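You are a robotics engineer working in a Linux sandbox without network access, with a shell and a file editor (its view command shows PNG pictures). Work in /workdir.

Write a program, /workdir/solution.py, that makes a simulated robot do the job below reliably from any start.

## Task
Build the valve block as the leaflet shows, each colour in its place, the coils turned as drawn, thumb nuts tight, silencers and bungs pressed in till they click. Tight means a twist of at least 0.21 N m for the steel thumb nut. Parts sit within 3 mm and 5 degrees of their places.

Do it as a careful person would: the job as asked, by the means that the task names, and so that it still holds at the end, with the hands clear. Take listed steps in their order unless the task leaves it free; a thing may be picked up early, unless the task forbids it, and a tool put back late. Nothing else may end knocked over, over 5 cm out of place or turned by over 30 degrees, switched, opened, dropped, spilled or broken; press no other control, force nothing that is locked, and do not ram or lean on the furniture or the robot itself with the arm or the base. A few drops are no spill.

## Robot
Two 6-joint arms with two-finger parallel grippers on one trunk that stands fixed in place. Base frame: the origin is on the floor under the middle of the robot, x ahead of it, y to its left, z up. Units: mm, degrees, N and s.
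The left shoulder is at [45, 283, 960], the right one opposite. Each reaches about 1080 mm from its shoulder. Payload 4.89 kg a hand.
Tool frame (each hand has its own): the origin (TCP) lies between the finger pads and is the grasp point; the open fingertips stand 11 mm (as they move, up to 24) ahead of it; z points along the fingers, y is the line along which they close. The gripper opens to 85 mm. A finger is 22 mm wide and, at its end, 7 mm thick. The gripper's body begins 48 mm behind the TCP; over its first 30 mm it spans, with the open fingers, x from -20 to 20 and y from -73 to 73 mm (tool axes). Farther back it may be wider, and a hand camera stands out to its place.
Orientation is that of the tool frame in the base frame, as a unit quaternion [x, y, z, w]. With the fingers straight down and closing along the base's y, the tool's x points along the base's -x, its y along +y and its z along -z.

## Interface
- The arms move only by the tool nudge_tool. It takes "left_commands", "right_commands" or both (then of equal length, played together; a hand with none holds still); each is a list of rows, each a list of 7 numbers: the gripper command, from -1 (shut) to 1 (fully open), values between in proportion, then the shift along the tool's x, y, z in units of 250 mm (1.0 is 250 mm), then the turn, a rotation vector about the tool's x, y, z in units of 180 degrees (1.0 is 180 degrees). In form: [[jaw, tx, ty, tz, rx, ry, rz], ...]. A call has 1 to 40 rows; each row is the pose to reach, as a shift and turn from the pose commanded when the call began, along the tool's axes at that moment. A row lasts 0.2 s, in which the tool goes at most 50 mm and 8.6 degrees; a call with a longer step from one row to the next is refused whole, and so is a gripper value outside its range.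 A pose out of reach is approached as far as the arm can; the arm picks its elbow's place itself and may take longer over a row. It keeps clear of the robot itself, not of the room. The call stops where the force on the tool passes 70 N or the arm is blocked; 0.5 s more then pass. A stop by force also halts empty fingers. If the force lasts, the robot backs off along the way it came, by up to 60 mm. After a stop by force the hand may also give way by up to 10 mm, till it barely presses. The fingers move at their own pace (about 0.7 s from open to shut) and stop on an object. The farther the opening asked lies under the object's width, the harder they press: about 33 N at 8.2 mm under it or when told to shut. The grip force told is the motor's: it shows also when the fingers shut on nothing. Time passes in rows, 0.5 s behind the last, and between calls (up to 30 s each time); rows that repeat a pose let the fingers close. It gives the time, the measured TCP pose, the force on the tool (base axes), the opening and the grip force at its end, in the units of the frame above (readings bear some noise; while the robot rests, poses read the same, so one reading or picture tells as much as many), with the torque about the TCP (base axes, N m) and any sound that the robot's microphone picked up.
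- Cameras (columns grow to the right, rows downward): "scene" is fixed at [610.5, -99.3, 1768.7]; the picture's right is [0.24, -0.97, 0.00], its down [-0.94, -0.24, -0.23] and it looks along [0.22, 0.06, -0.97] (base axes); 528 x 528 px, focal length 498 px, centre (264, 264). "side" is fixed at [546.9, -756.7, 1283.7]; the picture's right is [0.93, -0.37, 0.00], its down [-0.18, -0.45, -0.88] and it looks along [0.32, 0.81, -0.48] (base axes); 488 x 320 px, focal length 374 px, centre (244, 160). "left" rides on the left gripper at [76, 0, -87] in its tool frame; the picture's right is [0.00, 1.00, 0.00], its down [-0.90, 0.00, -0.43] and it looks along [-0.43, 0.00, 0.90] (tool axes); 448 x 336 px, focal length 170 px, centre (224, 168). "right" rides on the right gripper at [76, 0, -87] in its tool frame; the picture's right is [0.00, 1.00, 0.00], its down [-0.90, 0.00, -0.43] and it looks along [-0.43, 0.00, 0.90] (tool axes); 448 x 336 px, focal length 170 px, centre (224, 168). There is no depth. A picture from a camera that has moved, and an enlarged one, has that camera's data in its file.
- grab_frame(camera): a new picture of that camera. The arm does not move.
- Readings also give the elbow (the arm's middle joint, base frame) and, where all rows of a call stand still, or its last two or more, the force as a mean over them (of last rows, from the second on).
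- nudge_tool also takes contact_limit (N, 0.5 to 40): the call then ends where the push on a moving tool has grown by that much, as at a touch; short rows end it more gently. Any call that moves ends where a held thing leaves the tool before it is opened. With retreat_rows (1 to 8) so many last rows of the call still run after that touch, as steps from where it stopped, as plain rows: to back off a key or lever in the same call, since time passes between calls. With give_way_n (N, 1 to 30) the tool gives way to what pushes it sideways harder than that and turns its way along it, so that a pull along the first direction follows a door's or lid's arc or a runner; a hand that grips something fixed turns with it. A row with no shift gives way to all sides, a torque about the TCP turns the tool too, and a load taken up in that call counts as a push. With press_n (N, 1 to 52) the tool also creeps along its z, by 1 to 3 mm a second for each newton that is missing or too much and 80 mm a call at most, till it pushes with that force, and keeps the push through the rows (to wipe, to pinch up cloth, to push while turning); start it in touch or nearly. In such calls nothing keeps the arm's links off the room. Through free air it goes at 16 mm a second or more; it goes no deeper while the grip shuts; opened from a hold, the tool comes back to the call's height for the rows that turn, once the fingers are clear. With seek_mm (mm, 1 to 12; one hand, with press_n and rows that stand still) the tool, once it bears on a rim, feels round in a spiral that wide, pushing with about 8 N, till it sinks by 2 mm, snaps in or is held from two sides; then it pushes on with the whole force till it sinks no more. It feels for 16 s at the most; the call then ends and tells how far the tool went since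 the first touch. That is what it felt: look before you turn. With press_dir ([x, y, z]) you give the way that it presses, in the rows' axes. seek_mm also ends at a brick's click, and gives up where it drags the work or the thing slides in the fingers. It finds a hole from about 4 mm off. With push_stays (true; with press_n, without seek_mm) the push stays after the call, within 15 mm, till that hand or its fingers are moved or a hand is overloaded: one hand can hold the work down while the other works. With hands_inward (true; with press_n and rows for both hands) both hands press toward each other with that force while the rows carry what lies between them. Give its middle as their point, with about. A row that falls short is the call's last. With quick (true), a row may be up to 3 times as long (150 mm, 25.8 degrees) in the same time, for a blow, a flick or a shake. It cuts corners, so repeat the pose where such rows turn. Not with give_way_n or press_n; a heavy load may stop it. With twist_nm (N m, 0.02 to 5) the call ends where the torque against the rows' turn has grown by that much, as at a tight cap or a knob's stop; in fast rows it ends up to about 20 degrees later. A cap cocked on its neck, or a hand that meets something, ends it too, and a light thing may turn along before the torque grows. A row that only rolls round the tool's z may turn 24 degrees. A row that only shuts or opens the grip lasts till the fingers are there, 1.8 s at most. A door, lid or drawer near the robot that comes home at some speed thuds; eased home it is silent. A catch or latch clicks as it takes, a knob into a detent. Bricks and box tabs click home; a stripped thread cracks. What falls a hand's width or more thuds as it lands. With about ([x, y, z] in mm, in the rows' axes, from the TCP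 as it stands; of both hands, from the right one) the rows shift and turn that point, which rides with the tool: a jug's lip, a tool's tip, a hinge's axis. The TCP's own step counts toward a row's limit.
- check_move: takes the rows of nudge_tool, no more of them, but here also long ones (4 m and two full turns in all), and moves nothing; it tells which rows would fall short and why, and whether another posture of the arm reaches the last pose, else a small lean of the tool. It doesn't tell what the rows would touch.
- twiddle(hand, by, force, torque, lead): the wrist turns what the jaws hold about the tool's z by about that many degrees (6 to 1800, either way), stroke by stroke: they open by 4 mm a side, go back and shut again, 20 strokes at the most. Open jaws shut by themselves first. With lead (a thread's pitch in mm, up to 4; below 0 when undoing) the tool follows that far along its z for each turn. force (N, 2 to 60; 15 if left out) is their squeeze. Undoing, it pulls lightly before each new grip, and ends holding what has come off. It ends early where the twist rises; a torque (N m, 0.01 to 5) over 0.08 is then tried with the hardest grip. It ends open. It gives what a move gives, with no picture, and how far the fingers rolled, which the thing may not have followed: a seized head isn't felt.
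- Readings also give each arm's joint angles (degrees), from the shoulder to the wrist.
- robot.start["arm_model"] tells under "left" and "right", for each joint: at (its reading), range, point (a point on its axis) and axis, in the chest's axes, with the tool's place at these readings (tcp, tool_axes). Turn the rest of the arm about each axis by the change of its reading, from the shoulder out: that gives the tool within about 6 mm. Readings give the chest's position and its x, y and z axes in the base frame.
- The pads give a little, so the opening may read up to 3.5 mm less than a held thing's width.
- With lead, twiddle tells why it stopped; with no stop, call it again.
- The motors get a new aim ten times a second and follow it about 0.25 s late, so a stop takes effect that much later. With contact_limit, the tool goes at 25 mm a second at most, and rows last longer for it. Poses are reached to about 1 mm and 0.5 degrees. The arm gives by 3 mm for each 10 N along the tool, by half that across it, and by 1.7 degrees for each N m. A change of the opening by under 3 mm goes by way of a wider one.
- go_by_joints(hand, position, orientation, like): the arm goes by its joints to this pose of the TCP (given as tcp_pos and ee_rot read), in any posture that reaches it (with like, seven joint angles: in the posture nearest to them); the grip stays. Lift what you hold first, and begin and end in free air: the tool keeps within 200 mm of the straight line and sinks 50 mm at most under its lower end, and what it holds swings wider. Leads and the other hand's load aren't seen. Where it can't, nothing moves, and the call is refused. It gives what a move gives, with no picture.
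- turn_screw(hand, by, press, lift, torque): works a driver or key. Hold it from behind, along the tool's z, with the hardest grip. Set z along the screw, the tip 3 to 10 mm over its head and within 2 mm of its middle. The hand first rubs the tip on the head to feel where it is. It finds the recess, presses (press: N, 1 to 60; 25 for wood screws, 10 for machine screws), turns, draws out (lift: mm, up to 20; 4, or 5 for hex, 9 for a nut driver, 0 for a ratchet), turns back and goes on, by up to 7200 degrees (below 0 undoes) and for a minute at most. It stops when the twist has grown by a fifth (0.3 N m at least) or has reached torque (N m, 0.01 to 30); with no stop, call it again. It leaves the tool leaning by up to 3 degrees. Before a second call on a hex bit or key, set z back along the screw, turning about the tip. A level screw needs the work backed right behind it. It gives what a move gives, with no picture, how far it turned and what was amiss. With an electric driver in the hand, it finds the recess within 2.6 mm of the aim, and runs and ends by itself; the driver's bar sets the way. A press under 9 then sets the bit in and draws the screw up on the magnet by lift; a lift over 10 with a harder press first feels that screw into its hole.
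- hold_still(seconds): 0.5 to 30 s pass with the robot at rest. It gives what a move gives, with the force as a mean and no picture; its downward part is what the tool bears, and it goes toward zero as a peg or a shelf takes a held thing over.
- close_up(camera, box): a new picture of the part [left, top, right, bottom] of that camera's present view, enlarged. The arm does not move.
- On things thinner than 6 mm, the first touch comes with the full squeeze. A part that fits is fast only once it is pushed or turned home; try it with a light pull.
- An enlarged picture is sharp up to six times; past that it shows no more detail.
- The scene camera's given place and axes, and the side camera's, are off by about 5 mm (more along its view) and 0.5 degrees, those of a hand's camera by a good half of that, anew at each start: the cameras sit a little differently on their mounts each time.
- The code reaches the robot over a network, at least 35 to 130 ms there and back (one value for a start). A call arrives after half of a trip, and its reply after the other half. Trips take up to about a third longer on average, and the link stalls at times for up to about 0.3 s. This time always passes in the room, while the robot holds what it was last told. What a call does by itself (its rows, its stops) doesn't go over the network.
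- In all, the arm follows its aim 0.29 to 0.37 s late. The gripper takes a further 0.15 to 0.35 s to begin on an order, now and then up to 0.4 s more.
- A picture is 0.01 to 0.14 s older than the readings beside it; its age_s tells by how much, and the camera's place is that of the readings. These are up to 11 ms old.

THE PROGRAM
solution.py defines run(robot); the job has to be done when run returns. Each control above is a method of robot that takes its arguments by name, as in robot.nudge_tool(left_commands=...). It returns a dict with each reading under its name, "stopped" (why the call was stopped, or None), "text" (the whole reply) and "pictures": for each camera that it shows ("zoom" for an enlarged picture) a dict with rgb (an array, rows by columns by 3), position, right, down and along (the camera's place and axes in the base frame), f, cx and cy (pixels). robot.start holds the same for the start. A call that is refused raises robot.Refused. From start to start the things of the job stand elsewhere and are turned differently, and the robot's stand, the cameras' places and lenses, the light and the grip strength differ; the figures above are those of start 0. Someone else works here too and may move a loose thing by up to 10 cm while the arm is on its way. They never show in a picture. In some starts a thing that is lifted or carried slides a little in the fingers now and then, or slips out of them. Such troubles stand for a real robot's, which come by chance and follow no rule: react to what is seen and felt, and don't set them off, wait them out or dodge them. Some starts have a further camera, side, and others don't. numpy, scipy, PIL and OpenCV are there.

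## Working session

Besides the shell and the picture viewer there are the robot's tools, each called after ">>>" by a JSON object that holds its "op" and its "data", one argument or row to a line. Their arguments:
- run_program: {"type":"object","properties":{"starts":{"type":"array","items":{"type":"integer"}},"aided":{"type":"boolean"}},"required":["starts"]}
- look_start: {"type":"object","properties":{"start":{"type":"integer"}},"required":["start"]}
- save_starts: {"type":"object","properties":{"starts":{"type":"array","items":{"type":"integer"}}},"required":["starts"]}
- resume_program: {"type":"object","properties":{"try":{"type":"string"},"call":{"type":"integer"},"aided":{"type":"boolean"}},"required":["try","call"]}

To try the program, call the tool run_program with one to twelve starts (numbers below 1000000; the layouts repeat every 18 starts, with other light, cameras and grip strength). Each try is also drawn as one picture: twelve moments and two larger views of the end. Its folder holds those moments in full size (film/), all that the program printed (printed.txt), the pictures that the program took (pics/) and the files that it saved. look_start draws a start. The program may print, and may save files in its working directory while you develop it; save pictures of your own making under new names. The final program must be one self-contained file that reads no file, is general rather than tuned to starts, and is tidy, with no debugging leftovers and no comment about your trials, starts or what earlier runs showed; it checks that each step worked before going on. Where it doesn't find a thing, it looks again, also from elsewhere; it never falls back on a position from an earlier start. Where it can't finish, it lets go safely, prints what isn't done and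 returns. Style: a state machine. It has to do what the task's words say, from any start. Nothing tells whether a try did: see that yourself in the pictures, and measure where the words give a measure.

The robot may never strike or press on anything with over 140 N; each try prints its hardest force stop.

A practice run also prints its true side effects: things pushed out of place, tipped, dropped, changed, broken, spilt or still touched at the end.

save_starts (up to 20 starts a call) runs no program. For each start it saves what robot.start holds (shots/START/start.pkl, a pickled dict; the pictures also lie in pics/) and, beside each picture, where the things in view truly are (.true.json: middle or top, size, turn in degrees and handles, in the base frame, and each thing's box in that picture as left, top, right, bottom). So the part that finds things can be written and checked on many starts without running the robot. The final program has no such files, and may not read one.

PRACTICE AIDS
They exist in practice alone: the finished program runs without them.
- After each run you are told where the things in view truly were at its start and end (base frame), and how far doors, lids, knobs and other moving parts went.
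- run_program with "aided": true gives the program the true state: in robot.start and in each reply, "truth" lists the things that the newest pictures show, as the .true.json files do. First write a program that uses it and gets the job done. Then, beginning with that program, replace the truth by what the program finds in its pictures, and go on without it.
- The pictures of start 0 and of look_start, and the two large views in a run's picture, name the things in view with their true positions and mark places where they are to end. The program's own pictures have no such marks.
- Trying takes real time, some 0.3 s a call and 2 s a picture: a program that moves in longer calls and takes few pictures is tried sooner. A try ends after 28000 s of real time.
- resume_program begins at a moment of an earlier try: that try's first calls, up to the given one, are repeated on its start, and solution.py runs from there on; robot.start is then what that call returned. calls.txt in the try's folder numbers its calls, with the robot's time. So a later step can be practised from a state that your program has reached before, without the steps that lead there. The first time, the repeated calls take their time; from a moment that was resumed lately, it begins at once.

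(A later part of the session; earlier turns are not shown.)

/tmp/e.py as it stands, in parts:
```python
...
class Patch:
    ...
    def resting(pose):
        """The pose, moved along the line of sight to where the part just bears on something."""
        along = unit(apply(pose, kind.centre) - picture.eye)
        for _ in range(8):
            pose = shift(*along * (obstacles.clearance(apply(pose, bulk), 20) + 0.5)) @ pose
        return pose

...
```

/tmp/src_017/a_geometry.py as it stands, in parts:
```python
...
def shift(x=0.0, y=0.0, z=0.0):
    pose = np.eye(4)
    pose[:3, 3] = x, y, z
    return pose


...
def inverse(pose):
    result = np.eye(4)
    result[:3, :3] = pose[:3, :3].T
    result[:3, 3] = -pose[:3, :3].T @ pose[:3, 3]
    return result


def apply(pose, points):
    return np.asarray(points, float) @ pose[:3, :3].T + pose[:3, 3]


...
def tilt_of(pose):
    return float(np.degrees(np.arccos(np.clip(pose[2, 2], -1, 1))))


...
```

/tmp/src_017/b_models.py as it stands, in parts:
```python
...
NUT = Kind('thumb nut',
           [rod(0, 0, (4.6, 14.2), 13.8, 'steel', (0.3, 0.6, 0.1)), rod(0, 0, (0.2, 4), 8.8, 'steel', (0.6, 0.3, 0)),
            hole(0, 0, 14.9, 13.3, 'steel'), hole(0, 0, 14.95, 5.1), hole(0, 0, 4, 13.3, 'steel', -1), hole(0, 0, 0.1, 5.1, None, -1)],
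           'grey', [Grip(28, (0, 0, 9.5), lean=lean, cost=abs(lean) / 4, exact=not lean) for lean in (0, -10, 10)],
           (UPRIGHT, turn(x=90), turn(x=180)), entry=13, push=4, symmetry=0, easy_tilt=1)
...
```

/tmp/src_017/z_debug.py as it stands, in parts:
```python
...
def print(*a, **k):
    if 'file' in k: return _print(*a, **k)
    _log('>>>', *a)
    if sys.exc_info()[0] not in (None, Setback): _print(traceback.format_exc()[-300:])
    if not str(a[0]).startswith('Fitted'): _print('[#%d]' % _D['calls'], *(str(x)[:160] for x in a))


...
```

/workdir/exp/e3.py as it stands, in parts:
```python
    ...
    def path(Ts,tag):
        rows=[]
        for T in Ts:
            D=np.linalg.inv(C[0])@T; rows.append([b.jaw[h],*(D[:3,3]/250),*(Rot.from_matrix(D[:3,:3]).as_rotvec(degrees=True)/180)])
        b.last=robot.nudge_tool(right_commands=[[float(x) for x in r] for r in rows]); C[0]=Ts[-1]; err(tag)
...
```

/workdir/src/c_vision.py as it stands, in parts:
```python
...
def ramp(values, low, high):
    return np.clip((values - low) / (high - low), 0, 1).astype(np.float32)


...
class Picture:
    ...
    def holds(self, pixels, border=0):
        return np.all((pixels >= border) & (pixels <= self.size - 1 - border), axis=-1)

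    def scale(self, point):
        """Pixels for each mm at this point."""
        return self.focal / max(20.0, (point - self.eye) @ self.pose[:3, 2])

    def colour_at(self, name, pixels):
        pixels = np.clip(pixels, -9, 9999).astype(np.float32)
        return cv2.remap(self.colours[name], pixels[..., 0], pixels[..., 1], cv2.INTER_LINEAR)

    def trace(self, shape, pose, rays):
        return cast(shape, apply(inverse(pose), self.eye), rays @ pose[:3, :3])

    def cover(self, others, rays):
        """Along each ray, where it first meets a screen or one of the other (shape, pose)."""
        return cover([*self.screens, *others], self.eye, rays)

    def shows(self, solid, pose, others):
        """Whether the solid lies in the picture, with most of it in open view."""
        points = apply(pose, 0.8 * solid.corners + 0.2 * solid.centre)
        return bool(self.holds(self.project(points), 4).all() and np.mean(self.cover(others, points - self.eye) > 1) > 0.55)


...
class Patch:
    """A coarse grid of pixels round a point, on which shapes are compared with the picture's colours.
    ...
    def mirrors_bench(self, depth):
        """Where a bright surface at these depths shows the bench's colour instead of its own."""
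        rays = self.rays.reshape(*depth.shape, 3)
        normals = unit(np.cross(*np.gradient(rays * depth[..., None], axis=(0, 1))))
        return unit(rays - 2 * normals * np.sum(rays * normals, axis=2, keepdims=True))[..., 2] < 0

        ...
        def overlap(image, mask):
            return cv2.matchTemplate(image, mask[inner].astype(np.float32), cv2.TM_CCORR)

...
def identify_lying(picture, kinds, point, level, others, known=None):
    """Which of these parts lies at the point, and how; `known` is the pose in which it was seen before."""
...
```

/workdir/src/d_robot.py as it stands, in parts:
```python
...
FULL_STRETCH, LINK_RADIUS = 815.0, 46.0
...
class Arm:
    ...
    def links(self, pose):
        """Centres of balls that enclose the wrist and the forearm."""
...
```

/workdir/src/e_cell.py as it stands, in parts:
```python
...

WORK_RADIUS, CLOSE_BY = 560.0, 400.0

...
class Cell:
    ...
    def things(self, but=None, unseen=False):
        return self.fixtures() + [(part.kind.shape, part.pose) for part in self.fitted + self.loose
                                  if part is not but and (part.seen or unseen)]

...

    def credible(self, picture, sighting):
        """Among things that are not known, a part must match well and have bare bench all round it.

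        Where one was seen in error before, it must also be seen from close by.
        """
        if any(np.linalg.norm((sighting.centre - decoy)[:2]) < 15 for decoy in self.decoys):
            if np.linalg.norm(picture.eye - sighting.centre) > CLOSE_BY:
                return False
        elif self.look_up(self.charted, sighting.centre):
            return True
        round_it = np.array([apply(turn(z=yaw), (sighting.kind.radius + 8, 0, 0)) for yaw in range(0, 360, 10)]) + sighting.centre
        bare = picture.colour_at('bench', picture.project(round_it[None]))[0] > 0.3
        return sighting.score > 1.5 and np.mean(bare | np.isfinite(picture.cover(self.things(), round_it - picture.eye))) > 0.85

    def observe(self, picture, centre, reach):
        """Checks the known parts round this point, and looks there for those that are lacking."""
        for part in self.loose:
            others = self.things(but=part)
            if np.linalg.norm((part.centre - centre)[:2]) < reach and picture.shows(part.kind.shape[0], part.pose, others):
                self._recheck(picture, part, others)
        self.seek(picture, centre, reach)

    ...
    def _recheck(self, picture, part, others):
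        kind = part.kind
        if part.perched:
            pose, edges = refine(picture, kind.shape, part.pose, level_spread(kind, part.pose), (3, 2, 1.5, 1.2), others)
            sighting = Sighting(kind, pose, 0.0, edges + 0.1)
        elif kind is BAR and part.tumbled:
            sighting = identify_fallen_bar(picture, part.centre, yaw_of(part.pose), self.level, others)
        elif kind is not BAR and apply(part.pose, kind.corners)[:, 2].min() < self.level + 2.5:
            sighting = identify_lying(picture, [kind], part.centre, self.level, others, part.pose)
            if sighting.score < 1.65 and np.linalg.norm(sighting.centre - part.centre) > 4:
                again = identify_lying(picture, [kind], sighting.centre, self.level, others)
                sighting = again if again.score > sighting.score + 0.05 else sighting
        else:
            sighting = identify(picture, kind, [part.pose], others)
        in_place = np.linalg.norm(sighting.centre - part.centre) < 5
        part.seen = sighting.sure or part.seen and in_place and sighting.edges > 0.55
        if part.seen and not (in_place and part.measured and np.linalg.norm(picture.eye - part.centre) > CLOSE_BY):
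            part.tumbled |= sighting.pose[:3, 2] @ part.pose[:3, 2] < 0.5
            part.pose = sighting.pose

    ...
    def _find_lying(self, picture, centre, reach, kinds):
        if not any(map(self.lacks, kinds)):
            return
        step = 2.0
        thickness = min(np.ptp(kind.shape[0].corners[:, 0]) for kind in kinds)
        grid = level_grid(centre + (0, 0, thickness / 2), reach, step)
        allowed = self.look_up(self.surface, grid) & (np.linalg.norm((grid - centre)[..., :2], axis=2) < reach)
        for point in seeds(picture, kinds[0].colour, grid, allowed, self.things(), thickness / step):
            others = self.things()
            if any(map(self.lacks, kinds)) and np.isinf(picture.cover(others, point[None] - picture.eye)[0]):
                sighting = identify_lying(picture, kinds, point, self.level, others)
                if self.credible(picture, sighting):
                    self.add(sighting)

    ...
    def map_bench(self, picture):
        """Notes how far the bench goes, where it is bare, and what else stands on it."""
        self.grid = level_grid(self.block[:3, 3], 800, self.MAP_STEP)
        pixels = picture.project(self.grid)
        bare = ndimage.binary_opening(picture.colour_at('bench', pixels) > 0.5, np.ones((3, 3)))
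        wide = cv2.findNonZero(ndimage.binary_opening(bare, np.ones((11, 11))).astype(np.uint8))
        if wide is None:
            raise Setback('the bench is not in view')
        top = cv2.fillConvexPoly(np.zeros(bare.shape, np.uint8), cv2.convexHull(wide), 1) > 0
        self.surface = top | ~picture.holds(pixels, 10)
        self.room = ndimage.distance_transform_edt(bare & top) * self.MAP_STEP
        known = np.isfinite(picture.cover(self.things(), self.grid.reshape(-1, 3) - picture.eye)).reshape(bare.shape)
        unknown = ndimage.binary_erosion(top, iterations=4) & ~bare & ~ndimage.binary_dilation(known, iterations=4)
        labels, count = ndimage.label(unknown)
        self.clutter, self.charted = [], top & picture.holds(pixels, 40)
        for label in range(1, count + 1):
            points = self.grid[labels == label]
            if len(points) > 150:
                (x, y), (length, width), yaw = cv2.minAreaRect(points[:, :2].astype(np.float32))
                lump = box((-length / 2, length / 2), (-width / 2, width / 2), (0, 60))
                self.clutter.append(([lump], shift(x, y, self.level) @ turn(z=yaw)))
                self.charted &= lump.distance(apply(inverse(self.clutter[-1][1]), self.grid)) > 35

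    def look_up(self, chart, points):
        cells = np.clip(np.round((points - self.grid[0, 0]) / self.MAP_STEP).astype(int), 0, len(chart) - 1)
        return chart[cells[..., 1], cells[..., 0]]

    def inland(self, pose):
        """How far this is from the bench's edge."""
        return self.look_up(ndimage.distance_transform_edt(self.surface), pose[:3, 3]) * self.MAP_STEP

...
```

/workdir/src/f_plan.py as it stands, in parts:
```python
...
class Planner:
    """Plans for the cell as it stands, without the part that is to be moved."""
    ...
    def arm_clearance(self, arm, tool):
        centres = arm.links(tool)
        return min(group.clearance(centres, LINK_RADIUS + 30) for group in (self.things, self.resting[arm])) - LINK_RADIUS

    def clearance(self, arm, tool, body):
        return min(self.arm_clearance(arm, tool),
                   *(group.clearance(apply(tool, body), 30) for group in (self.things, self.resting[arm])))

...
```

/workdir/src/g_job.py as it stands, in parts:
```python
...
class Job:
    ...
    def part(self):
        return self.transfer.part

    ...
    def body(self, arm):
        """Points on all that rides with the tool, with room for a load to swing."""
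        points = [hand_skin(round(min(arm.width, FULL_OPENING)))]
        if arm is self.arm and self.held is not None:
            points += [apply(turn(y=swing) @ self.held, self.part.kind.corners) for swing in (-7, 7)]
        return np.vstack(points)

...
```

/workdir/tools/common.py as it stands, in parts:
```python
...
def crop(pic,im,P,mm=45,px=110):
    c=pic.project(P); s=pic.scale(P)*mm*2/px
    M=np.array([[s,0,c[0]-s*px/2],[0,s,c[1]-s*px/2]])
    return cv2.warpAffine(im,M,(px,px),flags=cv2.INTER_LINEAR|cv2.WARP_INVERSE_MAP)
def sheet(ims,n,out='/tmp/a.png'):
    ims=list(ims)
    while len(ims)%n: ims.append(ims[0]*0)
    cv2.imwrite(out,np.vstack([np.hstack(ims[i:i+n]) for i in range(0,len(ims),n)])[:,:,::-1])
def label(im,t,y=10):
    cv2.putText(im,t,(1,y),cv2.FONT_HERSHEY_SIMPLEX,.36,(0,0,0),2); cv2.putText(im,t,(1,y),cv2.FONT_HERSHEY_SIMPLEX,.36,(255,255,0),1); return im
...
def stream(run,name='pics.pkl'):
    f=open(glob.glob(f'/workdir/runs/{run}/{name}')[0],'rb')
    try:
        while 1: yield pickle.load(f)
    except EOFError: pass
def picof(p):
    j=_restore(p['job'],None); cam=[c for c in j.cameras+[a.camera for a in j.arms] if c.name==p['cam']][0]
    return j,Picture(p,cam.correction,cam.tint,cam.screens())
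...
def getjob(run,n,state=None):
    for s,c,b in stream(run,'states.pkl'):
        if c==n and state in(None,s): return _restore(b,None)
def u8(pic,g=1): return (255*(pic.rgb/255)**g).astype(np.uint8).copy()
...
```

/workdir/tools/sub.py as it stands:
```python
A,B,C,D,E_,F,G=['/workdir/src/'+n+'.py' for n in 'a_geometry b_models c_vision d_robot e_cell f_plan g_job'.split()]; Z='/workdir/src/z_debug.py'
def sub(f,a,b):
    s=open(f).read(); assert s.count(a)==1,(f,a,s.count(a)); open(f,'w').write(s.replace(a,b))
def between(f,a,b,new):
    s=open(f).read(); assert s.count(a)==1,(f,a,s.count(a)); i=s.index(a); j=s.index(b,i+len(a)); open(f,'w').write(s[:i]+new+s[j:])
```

View /tmp/a.png

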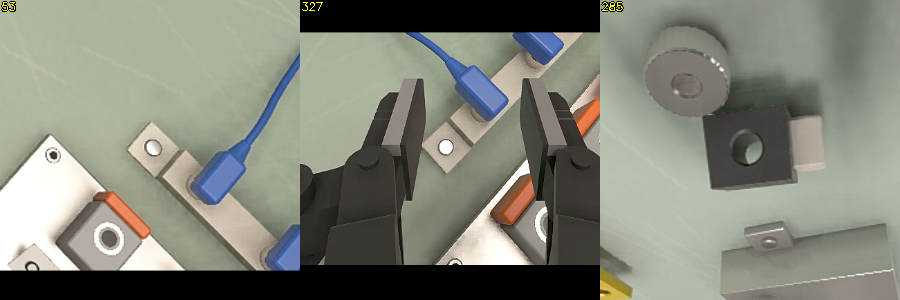

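```bash
cd /workdir; cat > tools/scores.py <<'EOF'
exec(open('/workdir/tools/common.py').read())
import re,collections
name=sys.argv[1]; R=collections.defaultdict(list)
for d in sorted(sum((glob.glob(f'/workdir/runs/{n}_*') for n in sys.argv[2:]),[])):
    run=d.split('/')[-1]; T={}
    if not os.path.exists(d+'/pics.pkl'): continue
    for p in stream(run): T[p['n']]=[t for t in p['truth'] or [] if name.split()[-1] in t['name']]
    n=cam=None
    for l in open(d+'/log.txt'):
        m=re.match(r'\s+#(\d+) pic (\w+)',l)
        if m: n,cam=int(m[1]),m[2]
        m=re.match(r'\s+see %s \[(.*)\] \S+ tilt (\d+)\s+(\S+) (\S+)'%name,l)
        if m:
            P=np.array(m[1].split(),float); tilt=int(m[2]); ts=[t for t in T[n] if np.linalg.norm(np.array(t['centre'][:2])-P[:2])<14]
            what='false' if not ts else 'true' if abs(ts[0]['tilt']-tilt)<20 else 'wrong'
            R[('hand' if cam in('left','right') else cam,tilt,what)].append((float(m[3]),float(m[4])))
for k in sorted(R):
    a=np.array(R[k]); s=a.sum(1); q=(0,5,25,50) if k[2]=='true' else (50,90,99,100)
    print(k,len(a),'sum',np.percentile(s,q),'col',np.percentile(a[:,0],q),'edge',np.percentile(a[:,1],q))
EOF
python tools/scores.py "thumb nut" 016 017 021 022; python tools/scores.py coil 016 017 021 022 | grep -v wrong
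```

```text
('hand', 0, 'false') 324 sum [1.17 1.27 1.35 1.43] col [0.7  0.77 0.8  0.81] edge [0.46 0.6  0.67 0.75]
('hand', 0, 'true') 95 sum [1.34 1.55 1.71 1.76] col [0.59 0.77 0.86 0.94] edge [0.66 0.71 0.8  0.86]
('hand', 2, 'true') 1 sum [1.71 1.71 1.71 1.71] col [0.9 0.9 0.9 0.9] edge [0.81 0.81 0.81 0.81]
('hand', 90, 'false') 143 sum [1.21 1.41 1.59 1.76] col [0.64 0.78 0.88 0.89] edge [0.55 0.77 0.93 0.98]
('hand', 90, 'true') 4 sum [1.08 1.09 1.14 1.17] col [0.3  0.3  0.31 0.33] edge [0.78 0.78 0.8  0.82]
('hand', 90, 'wrong') 4 sum [1.48 1.52 1.52 1.52] col [0.95 0.98 0.99 0.99] edge [0.54 0.55 0.56 0.56]
('hand', 180, 'false') 6 sum [1.13 1.19 1.19 1.19] col [0.62 0.74 0.75 0.75] edge [0.5  0.54 0.55 0.55]
('hand', 180, 'true') 12 sum [1.61 1.63 1.69 1.73] col [0.84 0.85 0.88 0.92] edge [0.72 0.73 0.77 0.79]
('scene', 0, 'false') 116 sum [1.33 1.46 1.5  1.52] col [0.7  0.8  0.82 0.83] edge [0.55 0.76 0.78 0.8 ]
('scene', 0, 'true') 124 sum [1.63 1.67 1.74 1.8 ] col [0.82 0.88 0.94 0.97] edge [0.69 0.73 0.8  0.84]
('scene', 0, 'wrong') 2 sum [1.85 1.87 1.88 1.88] col [0.99 1.   1.   1.  ] edge [0.85 0.88 0.88 0.88]
('scene', 90, 'false') 47 sum [1.41 1.43 1.46 1.47] col [0.84 0.86 0.93 0.97] edge [0.57 0.59 0.63 0.65]
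('scene', 90, 'true') 3 sum [1.11 1.13 1.19 1.27] col [0.53 0.54 0.59 0.65] edge [0.46 0.47 0.53 0.59]
('scene', 90, 'wrong') 1 sum [1.01 1.01 1.01 1.01] col [0.53 0.53 0.53 0.53] edge [0.48 0.48 0.48 0.48]
('scene', 180, 'false') 4 sum [1.52 1.53 1.53 1.53] col [0.8  0.81 0.82 0.82] edge [0.72 0.74 0.74 0.74]
('scene', 180, 'true') 3 sum [1.7  1.7  1.71 1.71] col [0.87 0.87 0.88 0.89] edge [0.82 0.82 0.82 0.83]
('side', 0, 'false') 28 sum [1.13 1.21 1.32 1.35] col [0.57 0.64 0.74 0.75] edge [0.58 0.63 0.67 0.68]
('side', 0, 'true') 10 sum [0.93 0.99 1.12 1.32] col [0.27 0.29 0.4  0.46] edge [0.66 0.66 0.73 0.82]
('side', 90, 'false') 49 sum [1.17 1.44 1.59 1.66] col [0.55 0.74 0.84 0.88] edge [0.59 0.74 0.84 0.87]
('side', 90, 'true') 3 sum [1.22 1.23 1.25 1.28] col [0.44 0.45 0.46 0.49] edge [0.78 0.78 0.79 0.79]
('side', 90, 'wrong') 7 sum [1.15 1.34 1.36 1.36] col [0.54 0.69 0.7  0.7 ] edge [0.63 0.68 0.68 0.68]
('side', 180, 'false') 3 sum [1.09 1.16 1.18 1.18] col [0.5  0.52 0.53 0.53] edge [0.65 0.76 0.79 0.79]
('hand', 0, 'false') 14 sum [1.19 1.34 1.45 1.47] col [0.65 0.72 0.73 0.73] edge [0.51 0.69 0.8  0.82]
('hand', 0, 'true') 160 sum [1.13 1.5  1.66 1.74] col [0.33 0.7  0.81 0.86] edge [0.63 0.72 0.84 0.89]
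('hand', 1, 'true') 1 sum [1.76 1.76 1.76 1.76] col [0.88 0.88 0.88 0.88] edge [0.88 0.88 0.88 0.88]
('hand', 90, 'false') 6 sum [1.06 1.38 1.45 1.46] col [0.55 0.7  0.74 0.74] edge [0.64 0.69 0.72 0.72]
('hand', 90, 'true') 48 sum [1.38 1.4  1.46 1.71] col [0.67 0.72 0.74 0.83] edge [0.63 0.67 0.72 0.85]
('hand', 180, 'true') 1 sum [1.68 1.68 1.68 1.68] col [0.84 0.84 0.84 0.84] edge [0.84 0.84 0.84 0.84]
('scene', 0, 'false') 7 sum [0.96 1.02 1.03 1.03] col [0.62 0.66 0.68 0.68] edge [0.35 0.46 0.47 0.47]
('scene', 0, 'true') 322 sum [1.45 1.64 1.75 1.79] col [0.62 0.81 0.9  0.94] edge [0.7  0.78 0.83 0.87]
('scene', 90, 'false') 48 sum [0.98 1.21 1.26 1.28] col [0.61 0.75 0.76 0.76] edge [0.38 0.59 0.68 0.71]
('scene', 90, 'true') 10 sum [1.6  1.61 1.62 1.65] col [0.79 0.79 0.81 0.86] edge [0.7  0.73 0.8  0.82]
('side', 0, 'false') 79 sum [1.01 1.19 1.41 1.45] col [0.54 0.72 0.79 0.8 ] edge [0.48 0.75 0.78 0.8 ]
('side', 0, 'true') 125 sum [1.12 1.23 1.43 1.64] col [0.41 0.53 0.66 0.77] edge [0.44 0.55 0.77 0.82]
('side', 90, 'false') 36 sum [1.04 1.17 1.34 1.34] col [0.48 0.61 0.74 0.74] edge [0.61 0.66 0.73 0.73]
```

```bash
cd /workdir; cat > /tmp/v.py <<'EOF'
exec(open('/workdir/tools/common.py').read())
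import re
ims=[]
for d in sorted(sum((glob.glob(f'/workdir/runs/{n}_*') for n in ('016','017','021','022')),[])):
    run=d.split('/')[-1]; want={}
    for l in open(d+'/log.txt'):
        m=re.match(r'\s+#(\d+) pic (\w+)',l)
        if m: n,cam=int(m[1]),m[2]
        m=re.match(r'\s+see thumb nut \[(.*)\] \S+ tilt 90\s+(\S+) (\S+)',l)
        if m and float(m[3])>0.76 and len(want)<6: want[n]=(np.array(m[1].split(),float),m[2],m[3])
    if want:
      for p in stream(run):
        if p['n'] in want:
            j,pic=picof(p); P,a,b=want[p['n']]; ims.append(label(label(crop(pic,u8(pic,.8),P,32,120),'%s %d %s'%(run[9:],p['n'],p['cam'][:2])),a+' '+b,116))
sheet(ims,8)
EOF
python /tmp/v.py; sed -n '/^class Patch/,/^@dataclass/p' src/c_vision.py
```

```text
class Patch:
    """A coarse grid of pixels round a point, on which shapes are compared with the picture's colours.

    The part is told from its background by the colour `key`.
    """

    def __init__(self, picture, kind, point, others, key):
        self.picture, self.kind = picture, kind
        radius = kind.radius
        cell = max(0.9, radius / 45, min(radius / 22, 1.6))
        self.step = cell * picture.scale(point)
        self.slide = int(12 / cell)
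        line = np.arange(-int(1.2 * radius / cell) - self.slide - 3, int(1.2 * radius / cell) + self.slide + 4)
        self.grid = np.dstack(np.meshgrid(line, line)) * self.step + picture.project(point)
        self.rays = picture.rays(self.grid).reshape(-1, 3)
        hidden, alike = (picture.cover(things, self.rays).reshape(self.grid.shape[:2]) for things in (others, look_alikes(others, key)))
        self.shown = picture.holds(self.grid) & (hidden > picture.focal / picture.scale(point))
        plain = self.shown & np.isinf(alike)
        self.evidence = {solid.colour: (2 * picture.colour_at(solid.colour, self.grid) - 1) * (plain if key == 'grey' else self.shown)
                         for solid in kind.shape if solid.colour}
        self.spill = picture.colour_at(key, self.grid) * plain

    def mirrors_bench(self, depth):
        """Where a bright surface at these depths shows the bench's colour instead of its own."""
        rays = self.rays.reshape(*depth.shape, 3)
        normals = unit(np.cross(*np.gradient(rays * depth[..., None], axis=(0, 1))))
        return unit(rays - 2 * normals * np.sum(rays * normals, axis=2, keepdims=True))[..., 2] < 0

    def compare(self, pose, slide=0):
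        """Slides the pose by up to so many cells to where the colours agree best.

        Gives the agreement (1: perfect) for the whole part and for as much as is in view, and that pose.
        """
        depth, index = (values.reshape(self.grid.shape[:2]) for values in self.picture.trace(self.kind.shape, pose, self.rays))
        body = (index >= 0).astype(np.uint8)
        inner = np.s_[slide:len(index) - slide, slide:len(index) - slide]

        def overlap(image, mask):
            return cv2.matchTemplate(image, mask[inner].astype(np.float32), cv2.TM_CCORR)

        score = -overlap(self.spill, cv2.dilate(body, np.ones((7, 7))) - cv2.dilate(body, np.ones((3, 3))))
        index[cv2.erode(body, np.ones((3, 3))) == 0] = -1
        if self.kind is NUT:
            index[self.mirrors_bench(np.where(body, depth, 0))] = -1
        whole = seen = 1.0
        for number, solid in enumerate(self.kind.shape):
            if solid.colour:
                mask = index == number
                score += overlap(self.evidence[solid.colour], mask)
                whole, seen = whole + mask.sum(), seen + (mask & self.shown).sum()
        row, column = np.unravel_index(score.argmax(), score.shape)
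        centre = apply(pose, self.kind.centre)
        pixel = self.picture.project(centre) + (np.array([column, row]) - slide) * self.step
        moved = shift(*(self.picture.on_level(pixel, centre[2]) - centre)) @ pose if slide else pose
        return float(score.max() / whole), float(score.max() / max(seen, 0.6 * whole)), moved


@dataclass(eq=False)
```

View /tmp/a.png

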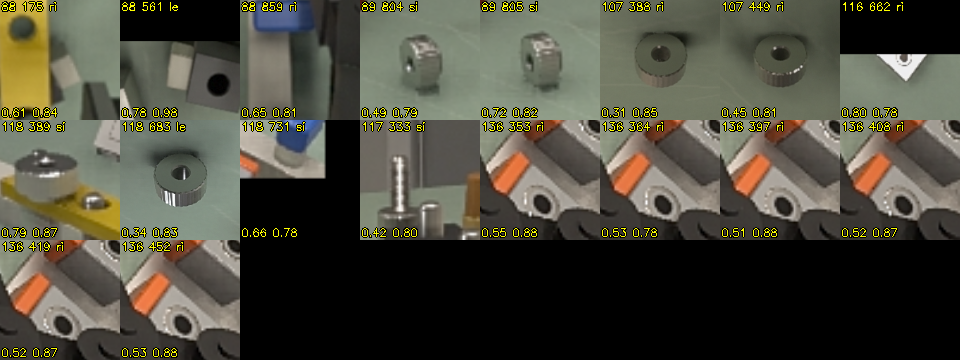

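```bash
cd /workdir; cat > tools/t7.py <<'EOF'
# collects nut candidates from logs (once), then scores them.  
exec(open('/workdir/tools/common.py').read())
import re,collections
if not os.path.exists('/tmp/nuts.pkl'):
  out=[]
  for d in sorted(sum((glob.glob(f'/workdir/runs/{n}_*') for n in ('013','015','016','017','021','022')),[])):
    run=d.split('/')[-1]; want=collections.defaultdict(list); cnt=collections.Counter()
    for l in open(d+'/log.txt'):
        m=re.match(r'\s+#(\d+) pic (\w+)',l)
        if m: n,cam=int(m[1]),m[2]
        m=re.match(r'\s+see thumb nut \[(.*)\] \S+ tilt \d+\s+(\S+) (\S+)',l)
        if m and float(m[2])+float(m[3])>1.25: want[n].append(np.array(m[1].split(),float))
    for p in stream(run):
        if not p['job'] or p['state'] not in('SURVEY','SEARCH','APPROACH','FOLLOW_TRACE'): continue
        ts=[t for t in p['truth'] or [] if 'nut' in t['name']]
        items=[(np.array(t['centre']),t['tilt']) for t in ts if t['foot_top_z'][0]<742 and min(abs(t['tilt']-a) for a in(0,90,180))<6]
        items+=[(P,-1) for P in want[p['n']] if all(np.linalg.norm(np.array(t['centre'][:2])-P[:2])>30 for t in ts)]
        if not items: continue
        j,pic=picof(p); keep=[]
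        oth=[t for t in j.cell.things() if t[0] is not NUT.shape or t[1][2,3]>800]
        for P,tilt in items:
            k=(p['cam'],tuple((P//25).astype(int)),tilt//45)
            if cnt[k]<(1 if 0<=tilt<45 else 3) and pic.scale(P)>.6 and (tilt<0 or pic.shows(NUT.shape[0],shift(*P)@shift(z=-9),oth)): cnt[k]+=1; keep.append((P,tilt))
        if keep: out.append((run,p,keep))
  pickle.dump(out,open('/tmp/nuts.pkl','wb'))
res=[]; rng=np.random.default_rng(0)
for run,p,keep in pickle.load(open('/tmp/nuts.pkl','rb')):
    j,pic=picof(p); c=j.cell; oth=[t for t in c.things() if t[0] is not NUT.shape or t[1][2,3]>800]
    for P,tilt in keep:
        s=identify_lying(pic,[NUT],P+rng.normal(0,2,3),c.level,oth)
        pa=Patch(pic,NUT,s.centre,oth,'grey'); body=(pic.trace(NUT.shape,s.pose,pa.rays)[1].reshape(pa.grid.shape[:2])>=0).astype(np.uint8)
        ring=(cv2.dilate(body,np.ones((13,13)))-cv2.dilate(body,np.ones((7,7))))>0
        known=np.isfinite(pic.cover(oth,pa.rays)).reshape(body.shape)
        b=(pic.colour_at('bench',pa.grid)>0.3)
        res.append((run,p['n'],'hand' if p['cam'] in('left','right') else p['cam'],tilt,round(tilt_of(s.pose)),s.colours,s.edges,(b|known)[ring].mean(),b[ring].mean(),pic.shows(NUT.shape[0],s.pose,oth)))
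pickle.dump(res,open('/tmp/nutres.pkl','wb')); print(len(res))
EOF
time python tools/t7.py; cat > /tmp/p.py <<'EOF'
import pickle,numpy as np,collections
np.set_printoptions(precision=2,linewidth=200)
R=collections.defaultdict(list)
for r in pickle.load(open('/tmp/nutres.pkl','rb')):
    if not r[9]: continue
    R[(r[2],'rim' if r[4]==90 else 'flat','false' if r[3]<0 else 'true' if (abs(r[3]-90)<20)==(r[4]==90) else 'wrong')].append(r[5:9])
for k in sorted(R):
    a=np.array(R[k]); q=(0,10,50) if k[2]=='true' else (50,90,100)
    print(k,len(a),'sum',np.percentile(a[:,:2].sum(1),q),'edge',np.percentile(a[:,1],q),'iso',np.percentile(a[:,2],q),'bare',np.percentile(a[:,3],q))
EOF
python /tmp/p.py
```

```text
396
('hand', 'flat', 'false') 44 sum [1.27 1.32 1.46] edge [0.58 0.65 0.67] iso [0.78 0.81 0.82] bare [0.66 0.81 0.82]
('hand', 'flat', 'true') 92 sum [0.   1.41 1.71] edge [0.   0.7  0.81] iso [0.77 0.91 1.  ] bare [0.62 0.87 1.  ]
('hand', 'flat', 'wrong') 1 sum [0. 0. 0.] edge [0. 0. 0.] iso [1. 1. 1.] bare [1. 1. 1.]
('hand', 'rim', 'false') 26 sum [1.3  1.43 1.63] edge [0.56 0.7  0.8 ] iso [0.79 0.93 0.96] bare [0.52 0.82 0.83]
('hand', 'rim', 'true') 6 sum [1.13 1.13 1.2 ] edge [0.41 0.56 0.77] iso [0.99 0.99 1.  ] bare [0.83 0.91 0.99]
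('hand', 'rim', 'wrong') 10 sum [0.99 1.51 1.54] edge [0.49 0.6  0.76] iso [1. 1. 1.] bare [0.94 1.   1.  ]
('scene', 'flat', 'false') 50 sum [1.37 1.43 1.5 ] edge [0.59 0.69 0.76] iso [0.81 0.82 0.83] bare [0.81 0.82 0.83]
('scene', 'flat', 'true') 74 sum [1.62 1.71 1.79] edge [0.71 0.76 0.83] iso [0.8 1.  1. ] bare [0.8  0.95 1.  ]
('scene', 'rim', 'true') 10 sum [1.1  1.12 1.35] edge [0.46 0.49 0.68] iso [1. 1. 1.] bare [0.79 0.79 1.  ]
('side', 'flat', 'false') 3 sum [1.21 1.29 1.31] edge [0.58 0.64 0.66] iso [0.92 0.93 0.94] bare [0.8  0.91 0.94]
('side', 'flat', 'true') 11 sum [1.02 1.13 1.23] edge [0.7  0.73 0.78] iso [0.99 0.99 1.  ] bare [0.67 0.77 1.  ]
('side', 'flat', 'wrong') 5 sum [0. 0. 0.] edge [0. 0. 0.] iso [0.95 0.96 0.96] bare [0.95 0.96 0.96]
('side', 'rim', 'false') 8 sum [1.26 1.34 1.34] edge [0.7  0.77 0.82] iso [0.78 0.91 0.95] bare [0.61 0.78 0.79]
('side', 'rim', 'true') 4 sum [1.22 1.22 1.34] edge [0.73 0.74 0.8 ] iso [1. 1. 1.] bare [1. 1. 1.]
('side', 'rim', 'wrong') 15 sum [1.05 1.57 1.66] edge [0.58 0.68 0.71] iso [1. 1. 1.] bare [1. 1. 1.]
real	3m21.743s
user	3m17.689s
sys	0m2.378s
```

```bash
cd /workdir; cat > /tmp/v.py <<'EOF'
exec(open('/workdir/tools/common.py').read())
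res=iter(pickle.load(open('/tmp/nutres.pkl','rb'))); ims=[]
for run,p,keep in pickle.load(open('/tmp/nuts.pkl','rb')):
    for P,tilt in keep:
        r=next(res)
        if r[9] and tilt>=0 and r[2]!='side' and ((abs(tilt-90)<20)!=(r[4]==90) or r[6]<0.6 or r[5]+r[6]<1.15):
            j,pic=picof(p); ims.append(label(label(crop(pic,u8(pic,.8),P,30,110),'%s %d %s'%(run[9:],p['n'],p['state'][:3])),'%d>%d %.2f %.2f'%(tilt,r[4],r[5],r[6]),106))
sheet(ims,9)
EOF
python /tmp/v.py; sed -n '1,57p' src/c_vision.py | grep -n -A32 "def colour_maps\|def colours" | head -50; grep -n -A28 "def colours" src/c_vision.py | cut -c1-170; grep -n -B3 -A6 "KIN_COLOURS" src/c_vision.py | cut -c1-170
```

```text
68:    def colours(self):
69-        """For each colour name, how much each pixel has that colour (0 to 1)."""
70-        smooth = cv2.GaussianBlur(self.rgb, (0, 0), 1.0)
71-        chroma = chroma_of(smooth) - self.tint
72-        light = smooth.mean(axis=2)
73-        saturation = np.linalg.norm(chroma, axis=2)
74-        hue = np.degrees(np.arctan2(chroma[..., 1], chroma[..., 0]))
75-        lit = ramp(smooth.max(axis=2), 22, 36)
76-        glare = ramp(smooth.max(axis=2), 240, 252)
77-        maps = {name: lit * ramp(saturation, least * 0.85, least * 1.15) * ramp(hue, low - 4, low + 4) * ramp(hue, high + 4, high - 4)
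78-                for name, (low, high, least) in HUES.items()}
79-        greenness = np.minimum(chroma.sum(axis=2) / BENCH_TINT.sum(), chroma[..., 0] / BENCH_TINT[0])
80-        greenish = lit * (1 - glare) * ramp(greenness, 0.45, 0.7) * ramp(np.linalg.norm(chroma - BENCH_TINT, axis=2), 0.22, 0.15)
81-        light /= np.median(light[greenish > 0.5]) if greenish.mean() > 0.02 else 130.0
82-        maps['bench'] = greenish * ramp(light, 0.38, 0.55)
83-        maps['grey'] = maps['steel'] = (1 - maps['bench']) * (1 - lit * (1 - greenish) * ramp(saturation, 0.27, 0.4))
84-        maps['dark'] = maps['grey'] * ramp(light, 1.1, 0.7)
85-        maps['pale'] = maps['grey'] * ramp(light, 0.45, 0.85)
86-        return maps
87-
88-    def pixels(self, local):
89-        return local[..., :2] / np.maximum(local[..., 2:], 1.0) * self.focal + self.middle
90-
91-    def project(self, points):
92-        return self.pixels(apply(inverse(self.pose), points))
93-
94-    def rays(self, pixels):
95-        flat = (np.asarray(pixels, float) - self.middle) / self.focal
96-        return np.concatenate([flat, np.ones(flat.shape[:-1] + (1,))], axis=-1) @ self.pose[:3, :3].T
7-# Hue range (degrees, in the plane of log red/green and log blue/green) and least saturation.
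8-HUES = {'red': (-34, 15, 0.33), 'orange': (-58, -22, 0.45), 'bronze': (-85, -55, 0.42), 'brass': (-100, -50, 0.3),
9-        'yellow': (-104, -76, 0.55), 'green': (-172, -120, 0.48), 'blue': (100, 165, 0.36)}
10:KIN_COLOURS = {'red': ('red', 'orange'), 'bronze': ('bronze', 'brass', 'yellow'), 'dark': ('dark', 'steel', None)}
11-
12-
13-def ramp(values, low, high):
14-    return np.clip((values - low) / (high - low), 0, 1).astype(np.float32)
15-
16-
--
286-
287-def look_alikes(things, colour):
288-    """Those solids of the things that could be taken for this colour."""
289:    kin = KIN_COLOURS.get(colour, (colour,))
290-    return [([solid for solid in shape if colour == 'grey' or shape is LEAFLET or solid.colour in kin], pose) for shape, pose in things]
291-
292-
293-class Patch:
294-    """A coarse grid of pixels round a point, on which shapes are compared with the picture's colours.
295-
```

View /tmp/a.png

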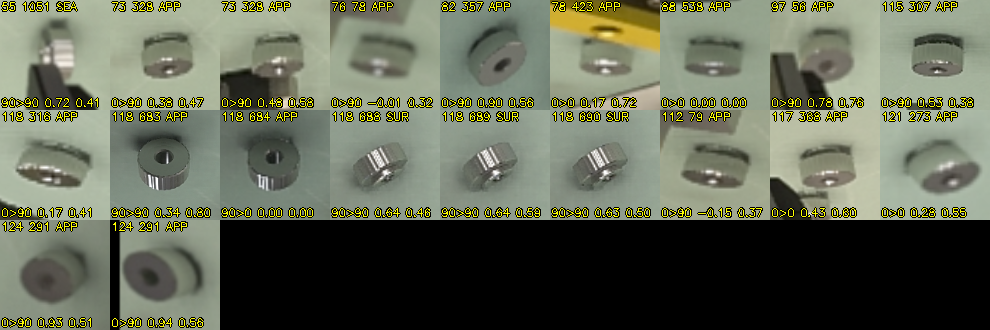

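```bash
cd /workdir; cat > /tmp/e5.py <<'EOF'
exec(open('/workdir/tools/sub.py').read())
sub(C,"        maps['dark'] = maps['grey']","        maps['mirror'] = np.maximum(maps['steel'], greenish * ramp(light, 1.0, 0.75))\n        maps['dark'] = maps['grey']")
sub(C,"""        self.evidence = {solid.colour: (2 * picture.colour_at(solid.colour, self.grid) - 1) * (plain if key == 'grey' else self.shown)
                         for solid in kind.shape if solid.colour}
""","""        self.evidence = {solid.colour: (2 * picture.colour_at(solid.colour, self.grid) - 1) * (plain if key == 'grey' else self.shown)
                         for solid in kind.shape if solid.colour}
        self.evidence['mirror'] = (0.3 + 0.7 * picture.colour_at('mirror', self.grid)) * plain
        self.bare = picture.holds(self.grid) & ((picture.colour_at('bench', self.grid) > 0.3) | np.isfinite(hidden))
""")
sub(C,"index[self.mirrors_bench(np.where(body, depth, 0))] = -1","index[self.mirrors_bench(np.where(body, depth, 0)) & (index >= 0)] = len(NUT.shape)")
sub(C,"""        for number, solid in enumerate(self.kind.shape):
            if solid.colour:
                mask = index == number
                score += overlap(self.evidence[solid.colour], mask)
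""","""        for number, colour in enumerate([solid.colour for solid in self.kind.shape] + ['mirror']):
            mask = index == number
            if colour and mask.any():
                score += overlap(self.evidence[colour], mask)
""")
sub(C,"    def compare(self, pose, slide=0):",'''    def isolation(self, pose):
        """The share of a band round the part that shows bare bench or known things."""
        body = (self.picture.trace(self.kind.shape, pose, self.rays)[1] >= 0).reshape(self.bare.shape).astype(np.uint8)
        return float(self.bare[cv2.dilate(body, np.ones((13, 13))) > cv2.dilate(body, np.ones((7, 7)))].mean())

    def compare(self, pose, slide=0):''')
EOF
cp src/c_vision.py /tmp/c_before_mirror.py; python /tmp/e5.py; cp /tmp/nutres.pkl /tmp/nutres0.pkl; python tools/t7.py;  python /tmp/p.py | cut -c1-110
```

```text
396
('hand', 'flat', 'false') 24 sum [1.33 1.4  1.44] edge [0.61 0.66 0.68] iso [0.7  0.79 0.82] bare [0.53 0.79 0
('hand', 'flat', 'true') 98 sum [1.06 1.41 1.72] edge [0.62 0.71 0.81] iso [0.77 0.91 1.  ] bare [0.62 0.87 1.
('hand', 'rim', 'false') 48 sum [1.36 1.47 1.68] edge [0.56 0.65 0.83] iso [0.78 0.86 1.  ] bare [0.58 0.82 0.
('hand', 'rim', 'true') 7 sum [1.36 1.45 1.63] edge [0.48 0.62 0.77] iso [0.99 0.99 1.  ] bare [0.83 0.92 1.  
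('hand', 'rim', 'wrong') 4 sum [1.49 1.6  1.65] edge [0.62 0.71 0.73] iso [1. 1. 1.] bare [0.89 1.   1.  ]
('scene', 'flat', 'false') 39 sum [1.38 1.42 1.5 ] edge [0.59 0.69 0.77] iso [0.8  0.83 0.83] bare [0.8  0.83 
('scene', 'flat', 'true') 74 sum [1.62 1.72 1.79] edge [0.71 0.76 0.83] iso [0.8 1.  1. ] bare [0.8  0.95 1.  
('scene', 'rim', 'false') 12 sum [1.39 1.43 1.47] edge [0.53 0.6  0.61] iso [0.8  0.82 0.87] bare [0.79 0.82 0
('scene', 'rim', 'true') 10 sum [1.34 1.38 1.5 ] edge [0.57 0.58 0.69] iso [1. 1. 1.] bare [0.79 0.79 1.  ]
('side', 'flat', 'false') 4 sum [1.37 1.47 1.5 ] edge [0.6  0.64 0.66] iso [0.86 0.93 0.94] bare [0.65 0.87 0.
('side', 'flat', 'true') 13 sum [1.3  1.33 1.5 ] edge [0.7  0.72 0.8 ] iso [0.96 0.99 1.  ] bare [0.77 0.94 1.
('side', 'rim', 'false') 8 sum [1.48 1.54 1.55] edge [0.63 0.7  0.71] iso [0.83 0.96 1.  ] bare [0.81 0.84 0.8
('side', 'rim', 'true') 9 sum [1.37 1.47 1.51] edge [0.69 0.7  0.78] iso [0.95 0.96 1.  ] bare [0.93 0.95 1.  
('side', 'rim', 'wrong') 13 sum [1.42 1.62 1.67] edge [0.64 0.74 0.8 ] iso [1. 1. 1.] bare [1. 1. 1.]
```

```bash
cd /workdir; cat > /tmp/e6.py <<'EOF'
exec(open('/workdir/tools/sub.py').read())
between(E_,"    def credible(self, picture, sighting):","    def observe(self",'''    def credible(self, picture, sighting, others):
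        """Much looks a little like a nut, and anything may stand on unknown ground: there it takes bare bench all round.

        Where a part was seen in error before, it also takes a look from close by.
        """
        kind, centre = sighting.kind, sighting.centre
        doubtful = any(np.linalg.norm((centre - decoy)[:2]) < 15 for decoy in self.decoys)
        if not sighting.sure or doubtful and np.linalg.norm(picture.eye - centre) > CLOSE_BY:
            return False
        if self.look_up(self.charted, centre) and sighting.score > 1.58 * (kind is NUT or doubtful):
            return True
        return Patch(picture, kind, centre, others, kind.colour).isolation(sighting.pose) > 0.93

''')
sub(E_,"if self.credible(picture, sighting):","if self.credible(picture, sighting, others):")
sub(E_,"part.seen = sighting.sure or part.seen and in_place and sighting.edges > 0.55",
 "part.seen = part.seen and in_place and (sighting.sure or sighting.edges > 0.55) or self.credible(picture, sighting, others)")
sub(E_,"    def inland(self, pose):",'''    def headroom(self, points):
        """How far the lowest of these points is above what may stand on unknown ground."""
        if self.charted is None:
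            return np.inf
        unknown = self.look_up(self.surface, points) & ~self.look_up(self.charted, points)
        return points[unknown, 2].min(initial=np.inf) - self.level - CLUTTER_HEIGHT

    def inland(self, pose):''')
sub(E_,"WORK_RADIUS, CLOSE_BY = 560.0, 400.0","WORK_RADIUS, CLOSE_BY, CLUTTER_HEIGHT = 560.0, 400.0, 70.0")
sub(E_,"(-width / 2, width / 2), (0, 60))","(-width / 2, width / 2), (0, CLUTTER_HEIGHT))")
sub(F,"""        return min(group.clearance(centres, LINK_RADIUS + 30) for group in (self.things, self.resting[arm])) - LINK_RADIUS""",
"""        gaps = [group.clearance(centres, LINK_RADIUS + 30) for group in (self.things, self.resting[arm])]
        return min(*gaps, self.cell.headroom(centres)) - LINK_RADIUS""")
EOF
python /tmp/e6.py; cat > /tmp/w.py <<'EOF'
exec(open('/workdir/tools/common.py').read())
j=getjob('022_start136',341,'RECOVER'); a=j.arms[1]; c=j.cell
L=apply(inverse(c.block),a.links(a.pose)); print(L[np.argsort(L[:,2])[:6]].round(), c.headroom(a.links(a.pose))-46, Planner(c,j.arms).things.clearance(a.links(a.pose),99)-46)
EOF
python /tmp/w.py; grep -l "leant" runs/*/log.txt; python - <<'EOF'
import json,glob
seen={}
for f in glob.glob('/workdir/shots/*/pics/*.true.json'):
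    for t in (lambda d: d if isinstance(d,list) else d.get('things',d.get('truth',[])))(json.load(open(f))):
        seen[t['name']]=t.get('foot_top_z')
print(seen)
EOF
```

```text
[[ 345. -321.   63.]
 [ 331. -297.   63.]
 [ 318. -273.   63.]
 [ 305. -249.   63.]
 [ 334. -301.   63.]
 [ 265. -177.   63.]] -53.40287971918349 16.59712028081651
runs/022_start136/log.txt
{'red air valve': [740.0, 808.0], 'solenoid coil': [740.0, 766.0], 'blue air valve': [740.0, 808.0], 'green air valve': [740.0, 808.0], 'yellow clamp bar': [754.0, 762.0], 'steel thumb nut': [740.0, 755.0], 'bronze silencer': [744.0, 785.0], 'orange port bung': [744.0, 772.0], 'valve block leaflet': [740.0, 1005.0], 'blue plug': [743.0, 783.0]}
```

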